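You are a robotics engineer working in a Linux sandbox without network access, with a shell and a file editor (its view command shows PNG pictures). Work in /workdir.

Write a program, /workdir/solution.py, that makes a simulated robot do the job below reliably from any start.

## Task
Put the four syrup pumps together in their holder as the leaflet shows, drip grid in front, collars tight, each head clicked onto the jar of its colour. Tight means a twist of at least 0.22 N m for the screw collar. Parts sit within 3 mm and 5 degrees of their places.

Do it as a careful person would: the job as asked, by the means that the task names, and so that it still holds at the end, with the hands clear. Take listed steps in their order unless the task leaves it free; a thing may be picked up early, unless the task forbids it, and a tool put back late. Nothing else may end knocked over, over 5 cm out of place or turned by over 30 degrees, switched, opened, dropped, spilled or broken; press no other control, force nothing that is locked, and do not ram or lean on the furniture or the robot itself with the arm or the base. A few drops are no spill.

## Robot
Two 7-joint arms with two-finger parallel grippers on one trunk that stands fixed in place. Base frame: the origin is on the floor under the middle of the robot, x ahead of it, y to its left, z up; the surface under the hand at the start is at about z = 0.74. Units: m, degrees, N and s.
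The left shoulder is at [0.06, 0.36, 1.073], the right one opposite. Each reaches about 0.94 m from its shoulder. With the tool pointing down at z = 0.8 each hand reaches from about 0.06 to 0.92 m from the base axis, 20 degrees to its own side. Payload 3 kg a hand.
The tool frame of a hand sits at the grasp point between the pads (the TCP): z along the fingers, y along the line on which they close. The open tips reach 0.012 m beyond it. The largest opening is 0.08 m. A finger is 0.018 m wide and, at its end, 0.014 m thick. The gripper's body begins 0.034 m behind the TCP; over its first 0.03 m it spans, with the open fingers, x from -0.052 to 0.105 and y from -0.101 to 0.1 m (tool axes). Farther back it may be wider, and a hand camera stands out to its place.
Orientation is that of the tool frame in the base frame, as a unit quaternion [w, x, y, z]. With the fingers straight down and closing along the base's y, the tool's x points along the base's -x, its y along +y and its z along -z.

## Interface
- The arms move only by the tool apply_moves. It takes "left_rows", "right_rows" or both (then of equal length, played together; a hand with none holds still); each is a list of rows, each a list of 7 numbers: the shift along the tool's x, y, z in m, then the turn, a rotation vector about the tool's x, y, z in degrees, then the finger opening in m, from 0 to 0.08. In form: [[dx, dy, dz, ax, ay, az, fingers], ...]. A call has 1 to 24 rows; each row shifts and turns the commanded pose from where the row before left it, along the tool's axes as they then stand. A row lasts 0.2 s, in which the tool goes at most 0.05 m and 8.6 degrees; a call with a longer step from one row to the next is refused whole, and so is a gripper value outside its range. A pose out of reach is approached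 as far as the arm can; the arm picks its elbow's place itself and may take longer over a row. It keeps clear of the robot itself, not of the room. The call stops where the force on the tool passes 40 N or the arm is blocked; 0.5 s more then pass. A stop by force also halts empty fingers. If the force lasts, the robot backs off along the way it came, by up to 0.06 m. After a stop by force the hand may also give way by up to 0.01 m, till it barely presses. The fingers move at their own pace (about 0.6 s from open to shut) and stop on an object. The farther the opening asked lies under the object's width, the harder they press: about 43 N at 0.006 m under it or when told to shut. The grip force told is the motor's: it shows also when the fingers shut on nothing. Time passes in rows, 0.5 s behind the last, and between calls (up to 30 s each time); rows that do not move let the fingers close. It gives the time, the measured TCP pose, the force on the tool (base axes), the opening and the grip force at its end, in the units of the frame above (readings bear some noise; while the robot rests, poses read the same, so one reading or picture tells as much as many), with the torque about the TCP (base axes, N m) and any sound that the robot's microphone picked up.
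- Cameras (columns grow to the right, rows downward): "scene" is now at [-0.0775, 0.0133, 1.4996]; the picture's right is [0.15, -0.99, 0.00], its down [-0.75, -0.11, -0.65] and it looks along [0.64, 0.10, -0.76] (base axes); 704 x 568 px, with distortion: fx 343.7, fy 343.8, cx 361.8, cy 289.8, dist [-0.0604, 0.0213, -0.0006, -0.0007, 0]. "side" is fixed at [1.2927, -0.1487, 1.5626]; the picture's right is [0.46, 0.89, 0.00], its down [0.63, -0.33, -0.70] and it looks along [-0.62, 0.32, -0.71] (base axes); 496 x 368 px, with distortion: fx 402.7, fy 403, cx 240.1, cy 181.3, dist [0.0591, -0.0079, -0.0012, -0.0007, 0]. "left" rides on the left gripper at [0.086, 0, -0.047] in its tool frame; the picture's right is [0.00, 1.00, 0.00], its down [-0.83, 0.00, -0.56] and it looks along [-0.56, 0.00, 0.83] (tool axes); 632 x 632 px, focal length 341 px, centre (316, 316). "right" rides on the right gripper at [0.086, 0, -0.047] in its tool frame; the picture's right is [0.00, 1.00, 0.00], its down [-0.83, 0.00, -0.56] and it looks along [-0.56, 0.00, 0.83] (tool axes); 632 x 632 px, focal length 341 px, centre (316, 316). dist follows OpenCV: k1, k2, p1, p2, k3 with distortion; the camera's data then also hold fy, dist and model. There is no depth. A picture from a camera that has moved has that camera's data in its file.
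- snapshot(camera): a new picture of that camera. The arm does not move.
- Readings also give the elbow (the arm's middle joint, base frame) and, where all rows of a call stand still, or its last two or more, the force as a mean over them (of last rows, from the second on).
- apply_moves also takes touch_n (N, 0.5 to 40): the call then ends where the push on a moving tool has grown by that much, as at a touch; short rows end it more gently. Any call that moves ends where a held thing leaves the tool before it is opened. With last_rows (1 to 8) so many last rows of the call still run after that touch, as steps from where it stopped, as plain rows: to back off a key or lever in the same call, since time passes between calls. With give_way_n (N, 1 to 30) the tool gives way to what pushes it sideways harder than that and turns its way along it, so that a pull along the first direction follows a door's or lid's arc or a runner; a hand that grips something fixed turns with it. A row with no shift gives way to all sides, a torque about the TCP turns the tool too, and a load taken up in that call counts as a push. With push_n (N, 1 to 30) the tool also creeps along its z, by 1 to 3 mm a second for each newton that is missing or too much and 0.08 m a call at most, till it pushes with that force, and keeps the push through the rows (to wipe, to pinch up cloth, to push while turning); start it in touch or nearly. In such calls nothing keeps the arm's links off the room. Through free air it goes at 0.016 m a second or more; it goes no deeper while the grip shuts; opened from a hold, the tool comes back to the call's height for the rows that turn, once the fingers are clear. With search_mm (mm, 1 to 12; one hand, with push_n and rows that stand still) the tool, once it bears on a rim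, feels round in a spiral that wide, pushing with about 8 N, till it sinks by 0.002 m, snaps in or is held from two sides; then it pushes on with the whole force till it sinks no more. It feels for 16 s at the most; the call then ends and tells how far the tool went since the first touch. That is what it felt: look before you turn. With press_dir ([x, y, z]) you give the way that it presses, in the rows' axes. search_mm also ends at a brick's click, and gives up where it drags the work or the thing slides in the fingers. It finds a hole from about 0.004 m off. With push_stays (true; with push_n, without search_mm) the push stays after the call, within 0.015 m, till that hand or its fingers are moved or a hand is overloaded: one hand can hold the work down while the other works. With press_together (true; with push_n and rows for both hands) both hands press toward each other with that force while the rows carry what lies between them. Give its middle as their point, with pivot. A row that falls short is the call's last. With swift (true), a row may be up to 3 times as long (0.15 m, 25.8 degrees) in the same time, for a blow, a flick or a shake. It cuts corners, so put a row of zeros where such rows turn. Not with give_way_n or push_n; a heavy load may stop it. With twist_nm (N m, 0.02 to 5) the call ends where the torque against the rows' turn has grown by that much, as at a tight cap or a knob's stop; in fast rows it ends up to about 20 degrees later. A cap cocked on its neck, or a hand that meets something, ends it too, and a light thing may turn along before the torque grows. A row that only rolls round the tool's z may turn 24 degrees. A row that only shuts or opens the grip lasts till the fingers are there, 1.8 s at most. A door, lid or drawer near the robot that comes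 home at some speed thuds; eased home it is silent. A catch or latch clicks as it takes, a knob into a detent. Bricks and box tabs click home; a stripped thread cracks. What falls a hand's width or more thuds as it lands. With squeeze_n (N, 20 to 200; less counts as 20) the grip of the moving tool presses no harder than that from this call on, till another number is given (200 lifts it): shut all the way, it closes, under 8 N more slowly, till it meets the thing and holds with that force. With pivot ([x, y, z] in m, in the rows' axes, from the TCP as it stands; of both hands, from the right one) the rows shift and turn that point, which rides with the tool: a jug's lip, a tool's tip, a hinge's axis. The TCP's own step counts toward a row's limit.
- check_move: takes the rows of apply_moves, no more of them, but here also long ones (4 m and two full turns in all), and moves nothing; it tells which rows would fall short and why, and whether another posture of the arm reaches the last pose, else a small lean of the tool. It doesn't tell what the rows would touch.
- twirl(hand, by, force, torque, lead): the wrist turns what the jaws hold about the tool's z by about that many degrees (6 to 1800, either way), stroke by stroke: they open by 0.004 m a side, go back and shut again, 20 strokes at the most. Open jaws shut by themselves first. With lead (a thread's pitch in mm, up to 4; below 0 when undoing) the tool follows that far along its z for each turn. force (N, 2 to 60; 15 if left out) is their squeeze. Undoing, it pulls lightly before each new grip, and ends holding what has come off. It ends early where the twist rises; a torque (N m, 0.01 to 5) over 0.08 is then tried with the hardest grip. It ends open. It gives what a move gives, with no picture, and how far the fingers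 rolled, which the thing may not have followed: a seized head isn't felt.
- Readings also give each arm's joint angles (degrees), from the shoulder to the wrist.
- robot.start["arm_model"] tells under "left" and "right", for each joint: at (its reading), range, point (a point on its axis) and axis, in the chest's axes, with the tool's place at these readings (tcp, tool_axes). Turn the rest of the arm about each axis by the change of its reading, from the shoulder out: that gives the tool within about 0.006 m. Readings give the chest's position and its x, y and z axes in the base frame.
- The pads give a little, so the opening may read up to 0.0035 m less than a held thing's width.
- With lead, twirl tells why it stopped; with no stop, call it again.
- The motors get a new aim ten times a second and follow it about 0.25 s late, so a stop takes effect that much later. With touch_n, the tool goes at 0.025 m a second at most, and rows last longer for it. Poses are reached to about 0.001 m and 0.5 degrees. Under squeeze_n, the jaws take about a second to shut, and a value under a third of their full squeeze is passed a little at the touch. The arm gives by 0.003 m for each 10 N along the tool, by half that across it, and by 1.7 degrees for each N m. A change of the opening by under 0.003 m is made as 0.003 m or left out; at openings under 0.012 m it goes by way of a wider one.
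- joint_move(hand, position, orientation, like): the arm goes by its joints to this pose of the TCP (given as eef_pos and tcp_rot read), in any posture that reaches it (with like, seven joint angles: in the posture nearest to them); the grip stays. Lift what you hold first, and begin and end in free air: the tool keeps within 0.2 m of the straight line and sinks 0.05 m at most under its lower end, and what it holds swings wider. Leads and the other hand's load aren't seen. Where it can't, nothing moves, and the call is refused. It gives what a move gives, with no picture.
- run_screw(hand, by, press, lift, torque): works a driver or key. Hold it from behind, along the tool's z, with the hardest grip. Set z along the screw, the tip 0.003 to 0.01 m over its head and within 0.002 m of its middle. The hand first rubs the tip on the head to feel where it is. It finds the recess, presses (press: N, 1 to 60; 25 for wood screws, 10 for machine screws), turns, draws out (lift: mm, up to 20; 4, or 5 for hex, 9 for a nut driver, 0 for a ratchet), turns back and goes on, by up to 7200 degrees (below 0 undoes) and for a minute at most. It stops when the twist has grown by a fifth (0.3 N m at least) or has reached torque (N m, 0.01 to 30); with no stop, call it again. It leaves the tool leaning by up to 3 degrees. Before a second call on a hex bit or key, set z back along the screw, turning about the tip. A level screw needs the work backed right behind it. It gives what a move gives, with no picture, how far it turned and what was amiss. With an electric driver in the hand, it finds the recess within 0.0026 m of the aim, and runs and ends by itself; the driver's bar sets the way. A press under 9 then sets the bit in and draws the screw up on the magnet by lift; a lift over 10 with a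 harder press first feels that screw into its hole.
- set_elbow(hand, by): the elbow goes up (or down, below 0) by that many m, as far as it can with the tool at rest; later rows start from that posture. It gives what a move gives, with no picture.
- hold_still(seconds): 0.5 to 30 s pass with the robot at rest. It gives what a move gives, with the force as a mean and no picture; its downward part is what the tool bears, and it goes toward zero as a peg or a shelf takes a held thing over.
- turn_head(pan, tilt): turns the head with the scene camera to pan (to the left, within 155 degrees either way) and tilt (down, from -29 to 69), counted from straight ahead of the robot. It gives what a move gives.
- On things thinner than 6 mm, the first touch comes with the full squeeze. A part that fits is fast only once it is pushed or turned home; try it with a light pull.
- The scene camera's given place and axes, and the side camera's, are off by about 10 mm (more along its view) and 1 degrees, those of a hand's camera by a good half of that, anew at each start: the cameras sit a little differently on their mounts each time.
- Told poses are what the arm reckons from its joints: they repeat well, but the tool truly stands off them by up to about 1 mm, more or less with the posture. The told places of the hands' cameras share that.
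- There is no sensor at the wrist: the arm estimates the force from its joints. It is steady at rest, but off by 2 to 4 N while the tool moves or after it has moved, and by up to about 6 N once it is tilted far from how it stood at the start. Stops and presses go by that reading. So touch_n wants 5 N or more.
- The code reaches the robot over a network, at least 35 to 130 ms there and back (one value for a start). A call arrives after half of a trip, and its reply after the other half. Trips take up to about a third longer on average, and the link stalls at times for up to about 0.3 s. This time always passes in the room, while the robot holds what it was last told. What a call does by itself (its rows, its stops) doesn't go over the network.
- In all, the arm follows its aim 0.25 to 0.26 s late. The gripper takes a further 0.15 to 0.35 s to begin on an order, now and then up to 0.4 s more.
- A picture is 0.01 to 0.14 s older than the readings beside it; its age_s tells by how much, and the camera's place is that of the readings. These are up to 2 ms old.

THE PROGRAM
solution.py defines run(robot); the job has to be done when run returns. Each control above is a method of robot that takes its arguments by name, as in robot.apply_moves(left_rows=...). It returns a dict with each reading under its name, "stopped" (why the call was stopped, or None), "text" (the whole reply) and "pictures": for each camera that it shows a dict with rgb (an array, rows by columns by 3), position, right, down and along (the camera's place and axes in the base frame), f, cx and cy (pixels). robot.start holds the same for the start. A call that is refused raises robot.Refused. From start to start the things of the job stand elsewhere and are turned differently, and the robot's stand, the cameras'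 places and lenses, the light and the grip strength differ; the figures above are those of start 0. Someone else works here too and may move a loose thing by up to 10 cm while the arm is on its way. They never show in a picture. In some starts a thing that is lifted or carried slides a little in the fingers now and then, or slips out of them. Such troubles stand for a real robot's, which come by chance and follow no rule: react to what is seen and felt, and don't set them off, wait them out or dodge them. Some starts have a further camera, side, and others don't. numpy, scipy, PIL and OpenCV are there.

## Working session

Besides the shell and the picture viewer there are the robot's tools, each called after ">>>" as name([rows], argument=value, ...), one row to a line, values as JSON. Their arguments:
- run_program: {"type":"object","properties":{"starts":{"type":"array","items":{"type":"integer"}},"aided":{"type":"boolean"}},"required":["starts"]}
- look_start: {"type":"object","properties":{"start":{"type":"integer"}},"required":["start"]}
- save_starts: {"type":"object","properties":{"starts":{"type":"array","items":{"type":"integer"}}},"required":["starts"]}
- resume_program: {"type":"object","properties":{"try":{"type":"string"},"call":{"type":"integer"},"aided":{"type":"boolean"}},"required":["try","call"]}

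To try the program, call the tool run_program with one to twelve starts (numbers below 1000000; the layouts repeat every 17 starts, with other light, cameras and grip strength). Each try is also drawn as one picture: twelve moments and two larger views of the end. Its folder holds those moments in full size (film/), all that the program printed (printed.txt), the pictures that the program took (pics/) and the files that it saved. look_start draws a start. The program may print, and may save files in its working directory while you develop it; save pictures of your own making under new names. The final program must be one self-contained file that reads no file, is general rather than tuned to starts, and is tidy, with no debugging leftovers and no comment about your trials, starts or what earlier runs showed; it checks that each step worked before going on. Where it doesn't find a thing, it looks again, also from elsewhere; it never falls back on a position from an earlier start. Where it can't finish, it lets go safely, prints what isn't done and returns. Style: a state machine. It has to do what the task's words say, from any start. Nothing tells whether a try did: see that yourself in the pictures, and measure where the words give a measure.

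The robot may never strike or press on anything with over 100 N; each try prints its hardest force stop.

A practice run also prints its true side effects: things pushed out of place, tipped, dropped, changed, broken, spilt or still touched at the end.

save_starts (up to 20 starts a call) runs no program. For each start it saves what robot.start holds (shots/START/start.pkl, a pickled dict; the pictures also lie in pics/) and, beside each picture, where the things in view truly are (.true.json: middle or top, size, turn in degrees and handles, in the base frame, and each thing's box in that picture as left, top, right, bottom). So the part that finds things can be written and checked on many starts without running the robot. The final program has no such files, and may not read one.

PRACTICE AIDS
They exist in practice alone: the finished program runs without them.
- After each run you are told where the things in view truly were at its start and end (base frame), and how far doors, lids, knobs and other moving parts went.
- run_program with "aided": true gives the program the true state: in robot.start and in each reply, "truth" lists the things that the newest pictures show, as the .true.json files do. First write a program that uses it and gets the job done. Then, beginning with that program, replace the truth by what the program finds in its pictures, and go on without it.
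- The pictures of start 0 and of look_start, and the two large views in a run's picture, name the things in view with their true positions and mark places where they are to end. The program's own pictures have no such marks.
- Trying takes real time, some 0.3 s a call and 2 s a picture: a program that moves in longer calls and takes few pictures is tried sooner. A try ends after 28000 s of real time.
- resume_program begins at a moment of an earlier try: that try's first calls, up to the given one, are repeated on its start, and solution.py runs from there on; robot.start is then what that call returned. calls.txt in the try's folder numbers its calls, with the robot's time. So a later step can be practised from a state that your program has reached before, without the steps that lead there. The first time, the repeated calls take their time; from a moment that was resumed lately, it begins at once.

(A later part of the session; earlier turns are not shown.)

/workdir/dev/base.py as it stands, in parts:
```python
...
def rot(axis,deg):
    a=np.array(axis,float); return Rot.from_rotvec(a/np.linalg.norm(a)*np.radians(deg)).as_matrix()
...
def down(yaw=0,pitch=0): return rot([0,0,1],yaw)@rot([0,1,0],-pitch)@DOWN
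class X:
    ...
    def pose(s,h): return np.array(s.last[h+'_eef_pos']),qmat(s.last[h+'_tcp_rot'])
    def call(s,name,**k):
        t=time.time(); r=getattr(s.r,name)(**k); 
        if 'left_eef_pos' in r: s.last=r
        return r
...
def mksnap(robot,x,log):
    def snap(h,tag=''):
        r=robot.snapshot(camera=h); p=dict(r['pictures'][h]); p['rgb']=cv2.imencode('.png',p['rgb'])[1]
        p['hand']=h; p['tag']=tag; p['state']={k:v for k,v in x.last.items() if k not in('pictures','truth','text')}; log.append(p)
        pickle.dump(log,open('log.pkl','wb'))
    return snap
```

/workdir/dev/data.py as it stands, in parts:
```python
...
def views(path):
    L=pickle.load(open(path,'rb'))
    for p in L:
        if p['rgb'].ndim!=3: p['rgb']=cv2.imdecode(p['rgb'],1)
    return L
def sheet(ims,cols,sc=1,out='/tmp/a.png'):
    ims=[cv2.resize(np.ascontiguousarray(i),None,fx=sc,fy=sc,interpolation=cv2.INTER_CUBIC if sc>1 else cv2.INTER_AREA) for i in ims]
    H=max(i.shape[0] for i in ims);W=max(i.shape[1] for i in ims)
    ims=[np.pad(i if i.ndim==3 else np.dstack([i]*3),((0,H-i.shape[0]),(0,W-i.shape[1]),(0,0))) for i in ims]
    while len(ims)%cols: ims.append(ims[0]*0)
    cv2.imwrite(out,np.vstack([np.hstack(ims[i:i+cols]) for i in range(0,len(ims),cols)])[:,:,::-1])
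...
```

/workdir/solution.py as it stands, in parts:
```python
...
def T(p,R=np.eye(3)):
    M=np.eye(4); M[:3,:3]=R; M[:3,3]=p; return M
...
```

```bash
cd /workdir; ls; ls dev runs; cat dev/base.py dev/xh.py
```

```text
dev
ds
pics
runs
shots
solution.py
start0
dev:
ba.py
base.py
data.py
e1.py
e2.py
e3.py
e4.py
e5.py
e6.py
meas.py
show.py
xh.py

runs:
002_start8
003_start0
004_start0
005_start1
005_start2
005_start3
005_start4
005_start5
005_start6
005_start7
005_start8
006_start10
006_start11
006_start12
006_start13
006_start14
006_start15
006_start16
006_start9
007_start7
008_start7
009_start7
010_start24
011_start24
012_start24
import numpy as np, cv2, pickle, time, math
from scipy.spatial.transform import Rotation as Rot
def qmat(q): return Rot.from_quat([q[1],q[2],q[3],q[0]]).as_matrix()
def matq(R):
    q=Rot.from_matrix(R).as_quat(); return [float(q[3]),float(q[0]),float(q[1]),float(q[2])]
def rot(axis,deg):
    a=np.array(axis,float); return Rot.from_rotvec(a/np.linalg.norm(a)*np.radians(deg)).as_matrix()
DOWN=np.diag([-1.,1,-1])
def down(yaw=0,pitch=0): return rot([0,0,1],yaw)@rot([0,1,0],-pitch)@DOWN
class X:
    def __init__(s,robot):
        s.r=robot; s.last=robot.start; s.n=0
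        s.grip={h:min(0.08,robot.start[h+'_opening']) for h in('left','right')}
    def pose(s,h): return np.array(s.last[h+'_eef_pos']),qmat(s.last[h+'_tcp_rot'])
    def call(s,name,**k):
        t=time.time(); r=getattr(s.r,name)(**k); 
        if 'left_eef_pos' in r: s.last=r
        return r
    def rows(s,h,p,R,g,step=0.045,ang=8):
        p0,R0=s.pose(h); p=np.array(p,float)
        rv=Rot.from_matrix(R0.T@R).as_rotvec()
        n=max(1,int(np.ceil(np.linalg.norm(p-p0)/step)),int(np.ceil(np.degrees(np.linalg.norm(rv))/ang)))
        out=[];Rc=R0
        for i in range(n):
            d=Rc.T@(p-p0)/n
            out.append([*map(float,d),*map(float,np.degrees(rv)/n),float(g)]); Rc=Rc@Rot.from_rotvec(rv/n).as_matrix()
        return out
    def go(s,h,p,R,g=None,step=0.045,ang=8,**k):
        if g is not None: s.grip[h]=g
        rows=s.rows(h,p,R,s.grip[h],step,ang)
        for i in range(0,len(rows),24):
            r=s.call('apply_moves',**{h+'_rows':rows[i:i+24]},**k)
            if r['stopped']: print('stopped',r['stopped']); break
        p1,R1=s.pose(h)
        if s.n: print('go',h,np.round(p,4),'err',np.round(p1-p,4),round(np.degrees(Rot.from_matrix(R1.T@R).magnitude()),2),r[h+'_joint angles'],'F',r[h+'_force'],'op',r[h+'_opening'])
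        return r
    def snap(s,c,name):
        r=s.call('snapshot',camera=c); p=r['pictures'][c]
        p=dict(p); p['state']={k:v for k,v in s.last.items() if k not in('pictures',)}
        pickle.dump(p,open(name+'.pkl','wb')); return p
CA=np.radians(34.25); CAMR=np.array([[0,1,0],[-np.cos(CA),0,-np.sin(CA)],[-np.sin(CA),0,np.cos(CA)]]).T; CAMP=np.array([0.0856,0,-0.0465])
def lookat(pt,dist,yaw,pitch,lift=0):
    R=down(yaw,pitch); d=R@CAMR@[0,np.sin(np.radians(lift)),np.cos(np.radians(lift))]
    return np.array(pt)-dist*d-R@CAMP,R
def mksnap(robot,x,log):
    def snap(h,tag=''):
        r=robot.snapshot(camera=h); p=dict(r['pictures'][h]); p['rgb']=cv2.imencode('.png',p['rgb'])[1]
        p['hand']=h; p['tag']=tag; p['state']={k:v for k,v in x.last.items() if k not in('pictures','truth','text')}; log.append(p)
        pickle.dump(log,open('log.pkl','wb'))
    return snap
def T(p,R=np.eye(3)):
    M=np.eye(4); M[:3,:3]=R; M[:3,3]=p; return M
def tools(robot):
    x=X(robot); log=[]; snap=mksnap(robot,x,log)
    def tr(name,cam='side',near=None):
        r=robot.snapshot(camera=cam)
        L=[(t['centre'],t['yaw'],t['tilt'],t['foot_top_z']) for t in r['truth'] if name in t['name']]
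        if near is not None: L=sorted(L,key=lambda t:np.linalg.norm(np.array(t[0])[:2]-near[:2]))[:1]
        print('  ',name,L); return L
    def grip(h,g,**k):
        x.grip[h]=g; r=x.call('apply_moves',**{h+'_rows':[[0,0,0,0,0,0,g]]},**k); print('grip',r[h+'_opening'],r[h+'_gripper_force'],r['time']); return r
    def say(r,h): print('  >',r['time'],r[h+'_eef_pos'],r[h+'_force'],r[h+'_ft_torque'],r[h+'_opening'],r[h+'_joint angles'][-1],[l for l in r['text'].split('\n') if not l.startswith(('left_','right_','chest','head','time','left j','right j','stops so'))])
    return x,snap,tr,grip,say
```

```bash
cd /workdir; cat dev/e5.py; cat dev/ba.py; cat dev/meas.py dev/data.py
```

```text
def run(robot):
    x,snap,tr,grip,say=tools(robot)
    x.go('right',[0.5,-0.35,1.05],down())
    h='left'; J=np.array([0.654,-0.0859])
    x.go(h,[0.684,0.404,0.95],down(-2),0.07); x.go(h,[0.684,0.404,0.818],down(-2)); grip(h,0)
    say(x.go(h,[0.684,0.404,0.875],down(-2),step=0.02),h); snap(h); tr('grape')
    if x.last['left_opening']<0.02: return
    x.go(h,[0.654,0.2,0.875],down(0));x.go(h,[*J,0.87],down(0)); snap(h); L=tr('grape'); d=np.clip(J-L[0][0][:2],-.001,.001)*0.7
    x.go(h,[*(J+d),0.856],down(0));snap(h)
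    say(x.go(h,[*(J+d),0.818],down(0),touch_n=6,step=0.002),h); tr('grape')
    grip(h,0.066); p,R=x.pose(h); x.go(h,p+[0,0,0.1],R); tr('grape')
    x.go(h,[0.5,0.4,1.0],down(0))
    h='right'
    ax=rot([0,0,1],26)@rot([0,1,0],-7)@[1,0,0]; P=np.array([0.467,-0.26,0.7522])+0.058*ax; R=down(26,-38)
    x.go(h,P-0.1*R[:,2],R,0.04); x.go(h,P,R); grip(h,0); snap(h)
    say(x.go(h,P+[0,0,0.04],R,step=0.02),h)
    x.go(h,P+[0,0,0.2],R); R=down(26,45); say(x.go(h,[*J,0.99],R),h); L=tr('body',near=J); snap(h)
    say(x.go(h,[*J,0.93],R,step=0.02),h); snap(h)
    say(x.go(h,[*J,0.880],R,step=0.002,touch_n=6),h); snap(h);tr('body',near=J)
    grip(h,0.04); p,R=x.pose(h); x.go(h,p-0.06*R[:,2],R); tr('body',near=J); snap(h)
    x.go(h,[0.55,-0.3,0.95],down())
    C=np.array([0.593,-0.309])
    x.go(h,[*C,0.80],down(),0.06); x.go(h,[*C,0.759-0.007+0.012],down()); grip(h,0); snap(h)
    x.go(h,[*C,0.80],down(),step=0.02); tr('collar',near=C)
    x.go(h,[*C,0.93],down());  x.go(h,[*J,0.93],down()); snap(h); tr('collar',near=J)
    say(x.go(h,[*J,0.90],down(),step=0.002,touch_n=6),h); snap(h)
    say(x.go(h,[*J,0.86],down(),step=0.002,touch_n=6),h); snap(h); tr('collar',near=J); tr('body',near=J)
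from data import *
from base import *
from scipy.optimize import least_squares
import sys
def campose(p,mode):
    if mode=='cam': return np.array(p['position']),np.array([p['right'],p['down'],p['along']]).T
    h=p['hand']; t=np.array(p['state'][h+'_eef_pos']); R=qmat(p['state'][h+'_tcp_rot'])
    a=np.radians(34.25); M=np.array([[0,1,0],[-np.cos(a),0,-np.sin(a)],[-np.sin(a),0,np.cos(a)]]).T
    return t+R@[0.0856,0,-0.0465],R@M
def matches(L):
    sift=cv2.SIFT_create(3000,contrastThreshold=0.015)
    F=[]
    for p in L:
        m=np.full((632,632),255,np.uint8); m[590:]=0; m[400:,:215]=0; m[400:,415:]=0
        k,d=sift.detectAndCompute(cv2.cvtColor(p['rgb'],cv2.COLOR_RGB2GRAY),m)
        d=np.sqrt(d/d.sum(1,keepdims=True)); F.append((np.array([q.pt for q in k]),d))
    M=[]
    for i in range(len(L)):
        for j in range(i):
            s=F[i][1]@F[j][1].T; a=s.argmax(1); b=s.argmax(0); ss=np.sort(s,1)
            ok=(b[a]==np.arange(len(a)))&(np.sqrt(2-2*ss[:,-1].clip(0,1))<0.8*np.sqrt(2-2*ss[:,-2].clip(0,1)))
            for u in np.nonzero(ok)[0]: M.append([i,j,*F[i][0][u],*F[j][0][a[u]]])
    return np.array(M)
def solve(L,M,mode,freef=False):
    P=[campose(p,mode) for p in L]; C=np.array([a for a,b in P]); R=np.array([b for a,b in P]); H=np.array([p['hand']=='right' for p in L])*1
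    def cams(x):
        e=x[:12].reshape(2,6); return C+np.einsum('nij,nj->ni',R,e[H,:3]),R@Rot.from_rotvec(e[H,3:]).as_matrix()
    def res(x,M):
        c,r=cams(x); i=M[:,0].astype(int); j=M[:,1].astype(int); f=340.6*(1+x[12:14][H]*freef)
        def ray(i,uv):
            d=np.c_[(uv-315.5)/f[i,None],np.ones(len(i))]; return np.einsum('nij,nj->ni',r[i],d)
        a=ray(i,M[:,2:4]); b=ray(j,M[:,4:6]); t=c[j]-c[i]; n=np.cross(a,b); nn=np.linalg.norm(n,axis=1)
        gap=(t*n).sum(1)/nn; s1=(np.cross(t,b)*n).sum(1)/nn**2; s2=(np.cross(t,a)*n).sum(1)/nn**2
        return gap/np.hypot(s1,s2)*340,s1,s2,c[i]+a*s1[:,None]
    x=np.zeros(14); e,s1,s2,X=res(x,M); M=M[(abs(e)<15)&(s1>.1)&(s2>.1)&(s1<1.2)]
    for sc in (3,1,.4):
        x=least_squares(lambda x:np.r_[res(x,M)[0],x*10],x,loss='cauchy',f_scale=sc,x_scale=0.01).x
    e,s1,s2,X=res(x,M)
    return x,cams(x),e,X
if __name__=='__main__':
  for s in map(int,sys.argv[1:]):
    L=views(f'../ds/s{s}.pkl'); M=matches(L)
    for mode,ff in(('cam',0),('tcp',0),('cam',1)):
        x,cr,e,X=solve(L,M,mode,ff)
        print(s,mode,len(e),'med',np.median(abs(e)).round(3),np.round(x[:3]*1e3,1),np.degrees(x[3:6]).round(2),np.round(x[6:9]*1e3,1),np.degrees(x[9:12]).round(2),x[12:].round(4))
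        if mode=='cam' and not ff: pickle.dump(cr,open(f'../ds/c{s}.pkl','wb'))
from data import *
from base import *
def load(s):
    L=views(f'../ds/s{s}.pkl'); c,r=pickle.load(open(f'../ds/c{s}.pkl','rb'))
    for p,a,b in zip(L,c,r): p['c']=a;p['R']=b
    return L
FM=np.ones((632,632),bool); FM[585:]=0; FM[400:,:215]=0; FM[400:,415:]=0
def proj(p,X):
    Y=(X-p['c'])@p['R']; return (Y[...,:2]/np.maximum(Y[...,2:],1e-3)*340.6+315.5)
def warp(p,X):
    uv=proj(p,X).astype(np.float32)
    im=cv2.remap(p['rgb'],uv[...,0],uv[...,1],cv2.INTER_CUBIC).astype(float)
    ok=cv2.remap(FM.astype(np.uint8),uv[...,0],uv[...,1],cv2.INTER_NEAREST)>0
    im[~ok]=np.nan; return im
def plane(x0,x1,y0,y1,z,res):
    xs=np.arange(x1,x0,-res); ys=np.arange(y1,y0,-res)
    return np.stack([*np.meshgrid(xs,ys,indexing='ij'),np.full((len(xs),len(ys)),z)],-1)
def sweep(L,box,zs,res=0.001):
    out=[]
    for z in zs:
        X=plane(*box,z,res); G=[]
        for p in L:
            w=warp(p,X)
            if np.isnan(w).mean()<0.05:
                w=np.nan_to_num(w); g=cv2.GaussianBlur(w,(0,0),0.8)-cv2.GaussianBlur(w,(0,0),2.5); G.append(np.tanh(g/5))
        out.append((np.mean(G,0)**2).mean()/np.mean(np.array(G)**2))
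    return np.array(out),len(G)
def drawing(p,o,u,v,ur,vr,res,step=0.01,gain=1.0):
    us=np.arange(ur[0],ur[1],res); vs=np.arange(vr[1],vr[0],-res)
    X=np.array(o)+us[None,:,None]*np.array(u)+vs[:,None,None]*np.array(v)
    uv=proj(p,X).astype(np.float32)
    im=(255*(cv2.remap(p['rgb'],uv[...,0],uv[...,1],cv2.INTER_CUBIC)/255)**gain).astype(np.uint8); g=im.copy()
    for a in np.arange(np.ceil(ur[0]/step)*step,ur[1],step):
        k=int(round((a-ur[0])/res)); g[:,k:k+1]=(0,255,255); cv2.putText(im,'%d'%round(a*1e3),(k+1,10),0,0.33,(255,255,0));cv2.putText(g,'%d'%round(a*1e3),(k+1,10),0,0.33,(255,255,0))
    for a in np.arange(np.ceil(vr[0]/step)*step,vr[1],step):
        k=int(round((vr[1]-a)/res)); g[k:k+1]=(0,255,255); cv2.putText(im,'%d'%round(a*1e3),(0,k-1),0,0.33,(255,255,0));cv2.putText(g,'%d'%round(a*1e3),(0,k-1),0,0.33,(255,255,0))
    return cv2.addWeighted(im,0.75,g,0.25,0)
def close7():
    L=views('../ds/close7.pkl'); c,r=pickle.load(open('../ds/cclose7.pkl','rb'))
    for p,a,b in zip(L,c[18:],r[18:]): p['c']=a;p['R']=b
    return L
def rows(rs,W=1560):
    def row(ims): 
        H=max(i.shape[0] for i in ims); im=np.hstack([np.pad(i,((0,H-i.shape[0]),(0,4),(0,0))) for i in ims]); return np.pad(im,((0,0),(0,max(0,W-im.shape[1])),(0,0)))[:,:W]
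    sheet([np.vstack([row(r) for r in rs])],1)
import pickle,cv2,numpy as np,glob,json
def views(path):
    L=pickle.load(open(path,'rb'))
    for p in L:
        if p['rgb'].ndim!=3: p['rgb']=cv2.imdecode(p['rgb'],1)
    return L
def sheet(ims,cols,sc=1,out='/tmp/a.png'):
    ims=[cv2.resize(np.ascontiguousarray(i),None,fx=sc,fy=sc,interpolation=cv2.INTER_CUBIC if sc>1 else cv2.INTER_AREA) for i in ims]
    H=max(i.shape[0] for i in ims);W=max(i.shape[1] for i in ims)
    ims=[np.pad(i if i.ndim==3 else np.dstack([i]*3),((0,H-i.shape[0]),(0,W-i.shape[1]),(0,0))) for i in ims]
    while len(ims)%cols: ims.append(ims[0]*0)
    cv2.imwrite(out,np.vstack([np.hstack(ims[i:i+cols]) for i in range(0,len(ims),cols)])[:,:,::-1])
def truth(s):
    th={}
    for f in glob.glob(f'/workdir/shots/{s}/pics/*.true.json'):
        for t in json.load(open(f))['things']: th[(t['name'],tuple(t['centre']))]=t
    return [th[k] for k in sorted(th)]
```

View /workdir/start0/pics/000_scene.png

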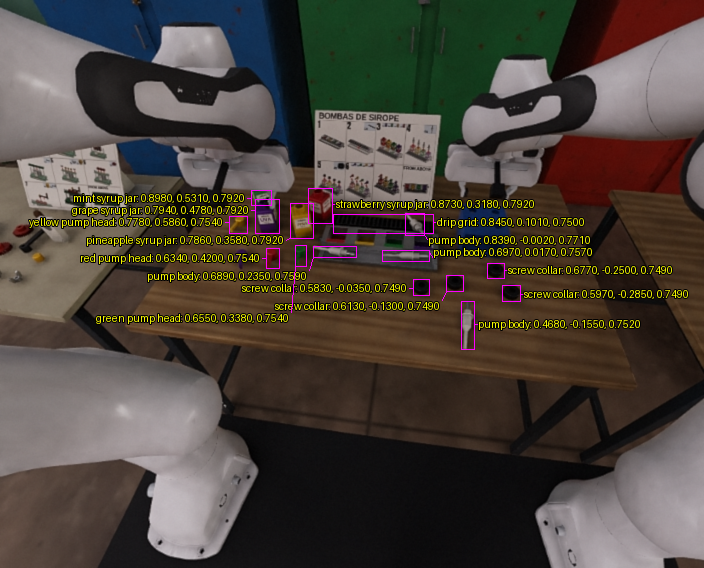

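```bash
cd /workdir/dev; python3 -c "
from data import *
L=views('../ds/s7.pkl')
sheet([L[i]['rgb'] for i in (0,2,3,4,5,7,10,13,14)],3,0.8)
"; cat e2.py; cat e6.py
```

```text
def both(x,targets):
    rows={h:x.rows(h,p,R,0.08) for h,(p,R) in targets.items()}
    n=max(map(len,rows.values()))
    for h in rows: rows[h]+= [[0,0,0,0,0,0,0.08]]*(n-len(rows[h]))
    for i in range(0,n,24):
        r=x.call('apply_moves',**{h+'_rows':rows[h][i:i+24] for h in rows})
        if r['stopped']: print('STOP',r['stopped'])
    for h,(p,R) in targets.items():
        p1,R1=x.pose(h)
def run(robot):
    x=X(robot); log=[]
    def snap(h):
        r=robot.snapshot(camera=h); p=dict(r['pictures'][h]); p['rgb']=cv2.imencode('.png',p['rgb'])[1]
        p['hand']=h; p['state']={k:v for k,v in x.last.items() if k not in('pictures','truth','text')}; log.append(p)
    both(x,{h:(np.array([*x.pose(h)[0][:2],1.10]),down()) for h in('left','right')})
    S=[(0.46,0.48,1.08,0,-15),(0.46,0.17,1.08,0,-15),(0.68,0.15,1.08,0,-10),(0.68,0.48,1.08,0,-10),(0.74,0.40,1.08,80,0),(0.76,0.33,1.08,170,0),(0.72,0.17,1.06,120,-5),(0.58,0.17,1.06,60,0),(0.55,0.3,1.08,-30,0)]
    for i,(a,b,c,yaw,pitch) in enumerate(S):
        both(x,{'left':([a,b,c],down(-yaw,pitch)),'right':([a,-b,c],down(yaw,pitch))})
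        x.call('hold_still',seconds=0.5)
        snap('left');snap('right')
    pickle.dump(log,open('log.pkl','wb'))
def run(robot):
    x,snap,tr,grip,say=tools(robot)
    x.go('right',[0.5,-0.35,1.05],down())
    h='left'
    def err(p,R,tag):
        p1,R1=x.pose(h); print(tag,np.round((p1-p)*1e3,1),np.degrees(Rot.from_matrix(R1@R.T).as_rotvec()).round(2),x.last[h+'_force'])
    def row(d,n=1,w=(0,0,0)):
        R=x.pose(h)[1]; x.call('apply_moves',left_rows=[[*map(float,R.T@np.array(d)/n),*map(float,R.T@np.array(w)/n),0.08]]*n)
    for P,R in (([0.654,-0.086,0.95],down()),([0.5,0.3,0.9],down(40))):
        P=np.array(P)
        x.go(h,P,R); err(P,R,'arrive')
        x.call('hold_still',seconds=1); err(P,R,'hold')
        row([0,0,0]); err(P,R,'zero')
        for i in range(3): x.go(h,P,R); err(P,R,'corr')
        for i in range(3):
            row([0.0005,0,0]); err(P,R,'+.5x')
        for i in range(3):
            row([-0.0005,0,0]); err(P,R,'-.5x')
        for i in range(3):
            row([0,0.0005,0]); err(P,R,'+.5y')
        for i in range(3):
            row([0,-0.0005,0]); err(P,R,'-.5y')
        for i in range(4):
            row([0,0,-0.004],2); err(P,R,'-4z')
        for i in range(2):
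            row([0,0,0.002],1); err(P,R,'+2z')
            row([0,0,-0.002],1); err(P,R,'-2z')
```

View /tmp/a.png

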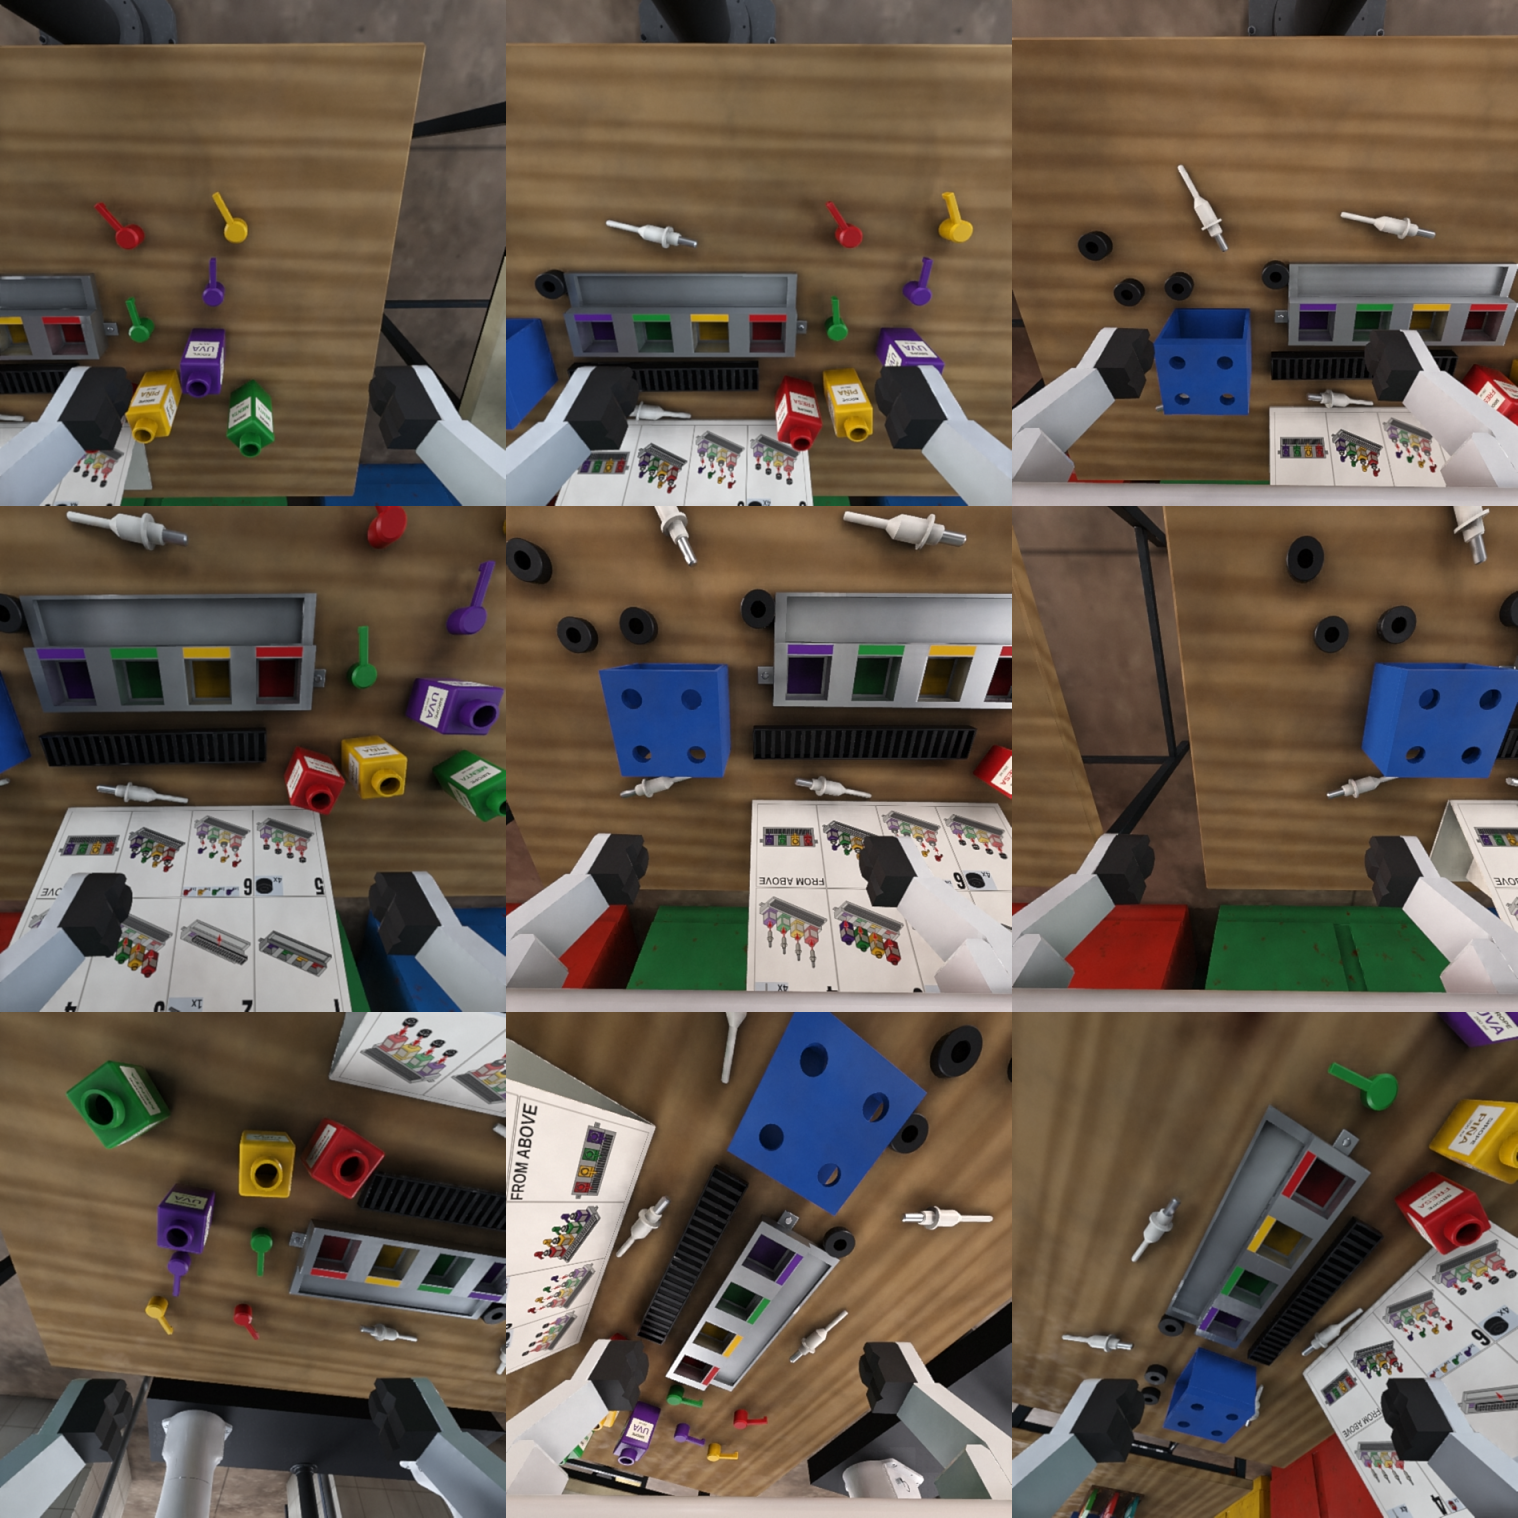

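```bash
cd /workdir/dev; cat > xh2.py <<'EOF'
class Y(X):
    def __init__(s,robot):
        super().__init__(robot); s.cmd={h:s.pose(h) for h in('left','right')}
    def sync(s,h): s.cmd[h]=s.pose(h)
    def go(s,h,p,R,g=None,step=0.045,ang=8,**k):
        if g is not None: s.grip[h]=g
        p0,R0=s.cmd[h]; p=np.array(p,float); rv=Rot.from_matrix(R0.T@R).as_rotvec()
        n=max(1,int(np.ceil(np.linalg.norm(p-p0)/step)),int(np.ceil(np.degrees(np.linalg.norm(rv))/ang)))
        fr=[1/n]*n
        if np.linalg.norm(p-p0)/n>0.012: fr=fr[:-1]+[.5/n,.3/n,.2/n]
        rows=[];Rc=R0
        for f in fr:
            rows.append([*map(float,Rc.T@(p-p0)*f),*map(float,np.degrees(rv)*f),float(s.grip[h])]); Rc=Rc@Rot.from_rotvec(rv*f).as_matrix()
        s.cmd[h]=(p,R)
        for i in range(0,len(rows),24):
            r=s.call('apply_moves',**{h+'_rows':rows[i:i+24]},**k)
            if r['stopped']: print('stopped',r['stopped'][:50]); s.sync(h); break
        return r
def tools(robot):
    x=Y(robot); log=[]; snap=mksnap(robot,x,log)
    def tr(name,cam='side',near=None,show=True):
        r=robot.snapshot(camera=cam)
        L=[(t['centre'],t['yaw'],t['tilt'],t['foot_top_z']) for t in r['truth'] if name in t['name']]
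        if near is not None: L=sorted(L,key=lambda t:np.linalg.norm(np.array(t[0])[:2]-near[:2]))[:1]
        if show: print('  ',name,L)
        return L
    def grip(h,g,**k):
        x.grip[h]=g; r=x.call('apply_moves',**{h+'_rows':[[0,0,0,0,0,0,g]]},**k); print('grip',r[h+'_opening'],r[h+'_gripper_force'],r['time']); return r
    def say(r,h): print('  >',r['time'],r[h+'_eef_pos'],r[h+'_force'],r[h+'_ft_torque'],r[h+'_opening'],r[h+'_joint angles'][-1],[l for l in r['text'].split('\n') if not l.startswith(('left_','right_','chest','head','time','left j','right j','stops so'))])
    return x,snap,tr,grip,say
EOF
cat > e7.py <<'EOF'
def run(robot):
    x,snap,tr,grip,say=tools(robot)
    x.go('right',[0.5,-0.35,1.05],down())
    h='left'; J=np.array([0.654,-0.0859,0.772])
    x.go(h,[0.684,0.404,0.95],down(-2),0.07); x.go(h,[0.684,0.404,0.820],down(-2)); grip(h,0)
    say(x.go(h,[0.684,0.404,0.875],down(-2),step=0.02),h); tr('grape')
    if x.last['left_opening']<0.02: return
    x.go(h,[0.654,0.2,0.875],down(0));x.go(h,[*J[:2],0.875],down(0)); tr('grape')
    for e in ((2,2),(-2,-2),(2,-2),(-2,2),(0,0)):
        print('err',e)
        O=J+[e[0]*1e-3,e[1]*1e-3,0]; d=np.array([1,1,0.]); c=d*0.028+[0,0,-0.08]
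        def at(corner,t):
            Q=rot(np.cross([0,0,1],d),t) if t else np.eye(3)
            return O+corner-Q@c,Q@down()
        x.go(h,*at(d*0.024+[0,0,0.01],9))
        say(x.go(h,*at(d*0.024+[0,0,-0.004],9),step=0.003),h)
        say(x.go(h,*at(d*0.031+[0,0,-0.004],9),step=0.002),h); tr('grape')
        for t in (6,3,0): r=x.go(h,*at(d*0.031+[0,0,-0.004],t))
        say(r,h); tr('grape')
        r=x.go(h,*at(d*0.028+[0,0,-0.006],0))
        say(x.go(h,*at(d*0.028+[0,0,-0.028],0),step=0.003,touch_n=12),h); tr('grape')
        if e!=(0,0): x.go(h,[*O[:2],0.875],down(0),step=0.01); tr('grape')
    grip(h,0.066); p,R=x.pose(h); x.go(h,p+[0,0,0.1],R); tr('grape')
    x.go(h,[0.5,0.4,1.0],down(0))
EOF
cat base.py xh2.py e7.py > ../solution.py
```

```text
(no output)
```

>>> run_program(starts=[24], aided=true)

```text
start 24: the program ran to its end; ended at 72 s after 76 calls; force stops 0; side effects: none; picture: runs/013_start24/film.png
truly, at the start (base frame, m): drip grid middle [0.752, 0.006, 0.75], turned -89.0 degrees; strawberry syrup jar middle [0.79, 0.235, 0.792], turned 72.0 degrees; pump body middle [0.49, 0.014, 0.752], turned 167.0 degrees; pineapple syrup jar middle [0.77, 0.318, 0.792], turned -83.0 degrees; pump body middle [0.467, -0.26, 0.752], turned 116.0 degrees; mint syrup jar middle [0.801, 0.475, 0.792], turned -53.0 degrees; pump body middle [0.833, -0.025, 0.752], turned -17.0 degrees; grape syrup jar middle [0.684, 0.404, 0.792], turned -92.0 degrees; pump body middle [0.828, -0.31, 0.752], turned 17.0 degrees; screw collar middle [0.573, -0.152, 0.749], turned 69.0 degrees; red pump head middle [0.474, 0.289, 0.754], turned -54.0 degrees; screw collar middle [0.593, -0.309, 0.749], turned 27.0 degrees; yellow pump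 head middle [0.464, 0.447, 0.754], turned -63.0 degrees; screw collar middle [0.524, -0.433, 0.749], turned 147.0 degrees; green pump head middle [0.628, 0.295, 0.754], turned -81.0 degrees; screw collar middle [0.605, -0.393, 0.749], turned -89.0 degrees
truly, at the end (base frame, m): drip grid middle [0.752, 0.006, 0.75], turned -89.0 degrees; strawberry syrup jar middle [0.79, 0.235, 0.792], turned 72.0 degrees; pump body middle [0.49, 0.014, 0.752], turned 167.0 degrees; pineapple syrup jar middle [0.77, 0.318, 0.792], turned -83.0 degrees; pump body middle [0.467, -0.26, 0.752], turned 116.0 degrees; mint syrup jar middle [0.801, 0.475, 0.792], turned -53.0 degrees; pump body middle [0.833, -0.025, 0.752], turned -17.0 degrees; grape syrup jar middle [0.672, -0.085, 0.797], turned -90.0 degrees; pump body middle [0.828, -0.31, 0.752], turned 17.0 degrees; screw collar middle [0.573, -0.152, 0.749], turned 69.0 degrees; red pump head middle [0.474, 0.289, 0.754], turned -54.0 degrees; screw collar middle [0.593, -0.309, 0.749], turned 27.0 degrees; yellow pump head middle [0.464, 0.447, 0.754], turned -63.0 degrees; screw collar middle [0.524, -0.433, 0.749], turned 147.0 degrees; green pump head middle [0.628, 0.295, 0.754], turned -81.0 degrees; screw collar middle [0.605, -0.393, 0.749], turned -89.0 degrees
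; the commanded pose now lies on the row's line, as far along as the tool got"]
   grape [([0.654, -0.086, 0.823], -90.0, 2, [0.77, 0.876])]
   grape [([0.65, -0.089, 0.847], -90.0, 2, [0.794, 0.9])]
err (2, -2)
  > 37.5 [0.6615, -0.0832, 0.8528] [-2.1, -0.3, 1.1] [0.13, -0.22, -0.03] 0.0559 32.8 []
  > 39.1 [0.6682, -0.0761, 0.8535] [-2.1, -0.2, -0.9] [0.04, -0.18, -0.08] 0.0559 32.1 []
   grape [([0.663, -0.079, 0.826], -90.0, 11, [0.768, 0.885])]
  > 41.5 [0.6592, -0.0843, 0.8484] [-0.2, 1.8, 0.4] [-0.16, -0.07, -0.02] 0.0559 38.4 []
   grape [([0.657, -0.085, 0.821], -90.0, 2, [0.767, 0.874])]
  > 44.5 [0.6576, -0.0866, 0.8249] [-1.0, 6.5, 4.8] [-0.15, -0.1, -0.02] 0.0559 39.1 []
   grape [([0.656, -0.086, 0.797], -90.0, 2, [0.744, 0.85])]
   grape [([0.654, -0.088, 0.847], -90.0, 2, [0.794, 0.9])]
err (-2, 2)
  > 49.0 [0.6574, -0.0788, 0.8521] [-1.5, 0.3, 0.2] [0.04, -0.13, 0.0] 0.0559 32.5 []
  > 50.5 [0.6631, -0.0746, 0.8528] [-3.9, -4.1, -0.6] [-0.2, -0.25, -0.18] 0.0559 31.4 []
   grape [([0.658, -0.078, 0.826], -90.0, 11, [0.767, 0.884])]
  > 53.1 [0.6556, -0.0833, 0.8511] [-0.9, -3.3, 4.0] [-0.38, 0.02, -0.1] 0.0559 38.3 []
   grape [([0.654, -0.084, 0.823], -90.0, 2, [0.77, 0.877])]
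stopped stopped in row 5 (left hand): the force on the too
  > 55.4 [0.6565, -0.0841, 0.8498] [-1.2, 0.6, 0.3] [0.01, -0.11, 0.0] 0.0559 38.5 ["stopped in row 5 (left hand): the force on the tool changed by as much as was asked; the commanded pose now lies on the row's line, as far along as the tool got"]
   grape [([0.654, -0.084, 0.822], -90.0, 4, [0.769, 0.876])]
   grape [([0.649, -0.084, 0.848], -90.0, 4, [0.794, 0.902])]
err (0, 0)
  > 59.6 [0.6592, -0.0808, 0.8536] [-1.2, 0.5, 0.9] [0.06, -0.16, -0.05] 0.0559 32.9 []
  > 61.2 [0.6655, -0.0749, 0.8538] [-2.8, -2.8, 1.1] [-0.08, -0.31, -0.08] 0.0559 31.8 []
   grape [([0.66, -0.078, 0.827], -90.0, 12, [0.768, 0.886])]
  > 63.8 [0.6571, -0.084, 0.8498] [-2.2, -1.9, 1.3] [-0.2, -0.11, -0.09] 0.0559 38.3 []
   grape [([0.655, -0.084, 0.822], -90.0, 4, [0.768, 0.876])]
stopped stopped in row 4 (left hand): the force on the too
  > 66.0 [0.6569, -0.0843, 0.8496] [-1.2, 1.2, 0.1] [-0.09, -0.35, -0.11] 0.0559 38.6 ["stopped in row 4 (left hand): the force on the tool changed by as much as was asked; the commanded pose now lies on the row's line, as far along as the tool got"]
   grape [([0.654, -0.085, 0.822], -90.0, 4, [0.768, 0.876])]
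grip 0.066 0.1 67.2
   grape [([0.672, -0.085, 0.797], -90.0, 56, [0.745, 0.85])]
```

```bash
cd /workdir; cut -c1-150 runs/013_start24/printed.txt | head -24; cat runs/013_start24/calls.txt | head -30 | cut -c1-150
```

```text
grip 0.0559 32.0 7.6
  > 9.1 [0.6843, 0.4039, 0.8746] [-1.0, 2.2, -2.9] [-0.12, 0.07, -0.1] 0.0559 -6.7 []
   grape [([0.684, 0.404, 0.847], -92.0, 0, [0.795, 0.899])]
   grape [([0.653, -0.085, 0.847], -90.0, 0, [0.795, 0.899])]
err (2, 2)
  > 16.1 [0.6607, -0.0786, 0.8526] [-1.6, 0.7, 1.0] [0.07, -0.23, 0.06] 0.0559 32.9 []
  > 17.7 [0.6659, -0.0745, 0.8537] [-6.0, -5.1, 0.9] [-0.28, 0.1, 0.04] 0.0559 31.7 []
   grape [([0.662, -0.078, 0.826], -90.0, 10, [0.768, 0.884])]
  > 20.1 [0.6582, -0.0829, 0.8486] [-0.5, -0.6, 0.1] [-0.56, -0.1, 0.05] 0.0559 38.4 []
   grape [([0.657, -0.084, 0.821], -90.0, 1, [0.768, 0.874])]
  > 23.1 [0.6561, -0.0842, 0.8245] [-1.3, 1.1, 4.5] [0.02, -0.14, 0.14] 0.0559 39.1 []
   grape [([0.655, -0.084, 0.797], -90.0, 1, [0.744, 0.849])]
   grape [([0.655, -0.084, 0.846], -90.0, 1, [0.794, 0.899])]
err (-2, -2)
  > 27.5 [0.6574, -0.0828, 0.8527] [-1.2, 0.2, 0.5] [0.1, -0.02, -0.05] 0.0559 33.2 []
  > 29.1 [0.6641, -0.0759, 0.8526] [-2.2, 0.2, -0.9] [0.16, -0.25, 0.0] 0.0559 32.5 []
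   grape [([0.66, -0.079, 0.825], -90.0, 10, [0.767, 0.883])]
  > 31.4 [0.6557, -0.0851, 0.8515] [-1.0, 1.0, 6.4] [-0.08, 0.22, 0.12] 0.0559 38.8 []
   grape [([0.654, -0.085, 0.823], -90.0, 1, [0.771, 0.876])]
stopped stopped in row 4 (left hand): the force on the too
  > 33.7 [0.6553, -0.0861, 0.8507] [-0.7, 1.4, 0.3] [-0.09, -0.06, 0.13] 0.0559 39.2 ["stopped in row 4 (left hand): the force on the tool changed by 
   grape [([0.654, -0.086, 0.823], -90.0, 2, [0.77, 0.876])]
   grape [([0.65, -0.089, 0.847], -90.0, 2, [0.794, 0.9])]
err (2, -2)
1 2.2 s apply_moves
2 3.9 s apply_moves
3 5.5 s apply_moves
4 7.6 s apply_moves
5 9.1 s apply_moves
6 9.2 s snapshot
7 11.2 s apply_moves
8 13.5 s apply_moves
9 13.6 s snapshot
10 14.6 s apply_moves
11 16.1 s apply_moves
12 17.7 s apply_moves
13 17.8 s snapshot
14 18.5 s apply_moves
15 19.3 s apply_moves
16 20.1 s apply_moves
17 20.1 s snapshot
18 20.9 s apply_moves
19 23.1 s apply_moves
20 23.1 s snapshot
21 24.9 s apply_moves
22 25.0 s snapshot
23 25.9 s apply_moves
24 27.5 s apply_moves
25 29.1 s apply_moves
26 29.1 s snapshot
27 29.9 s apply_moves
28 30.7 s apply_moves
29 31.4 s apply_moves
30 31.5 s snapshot
```

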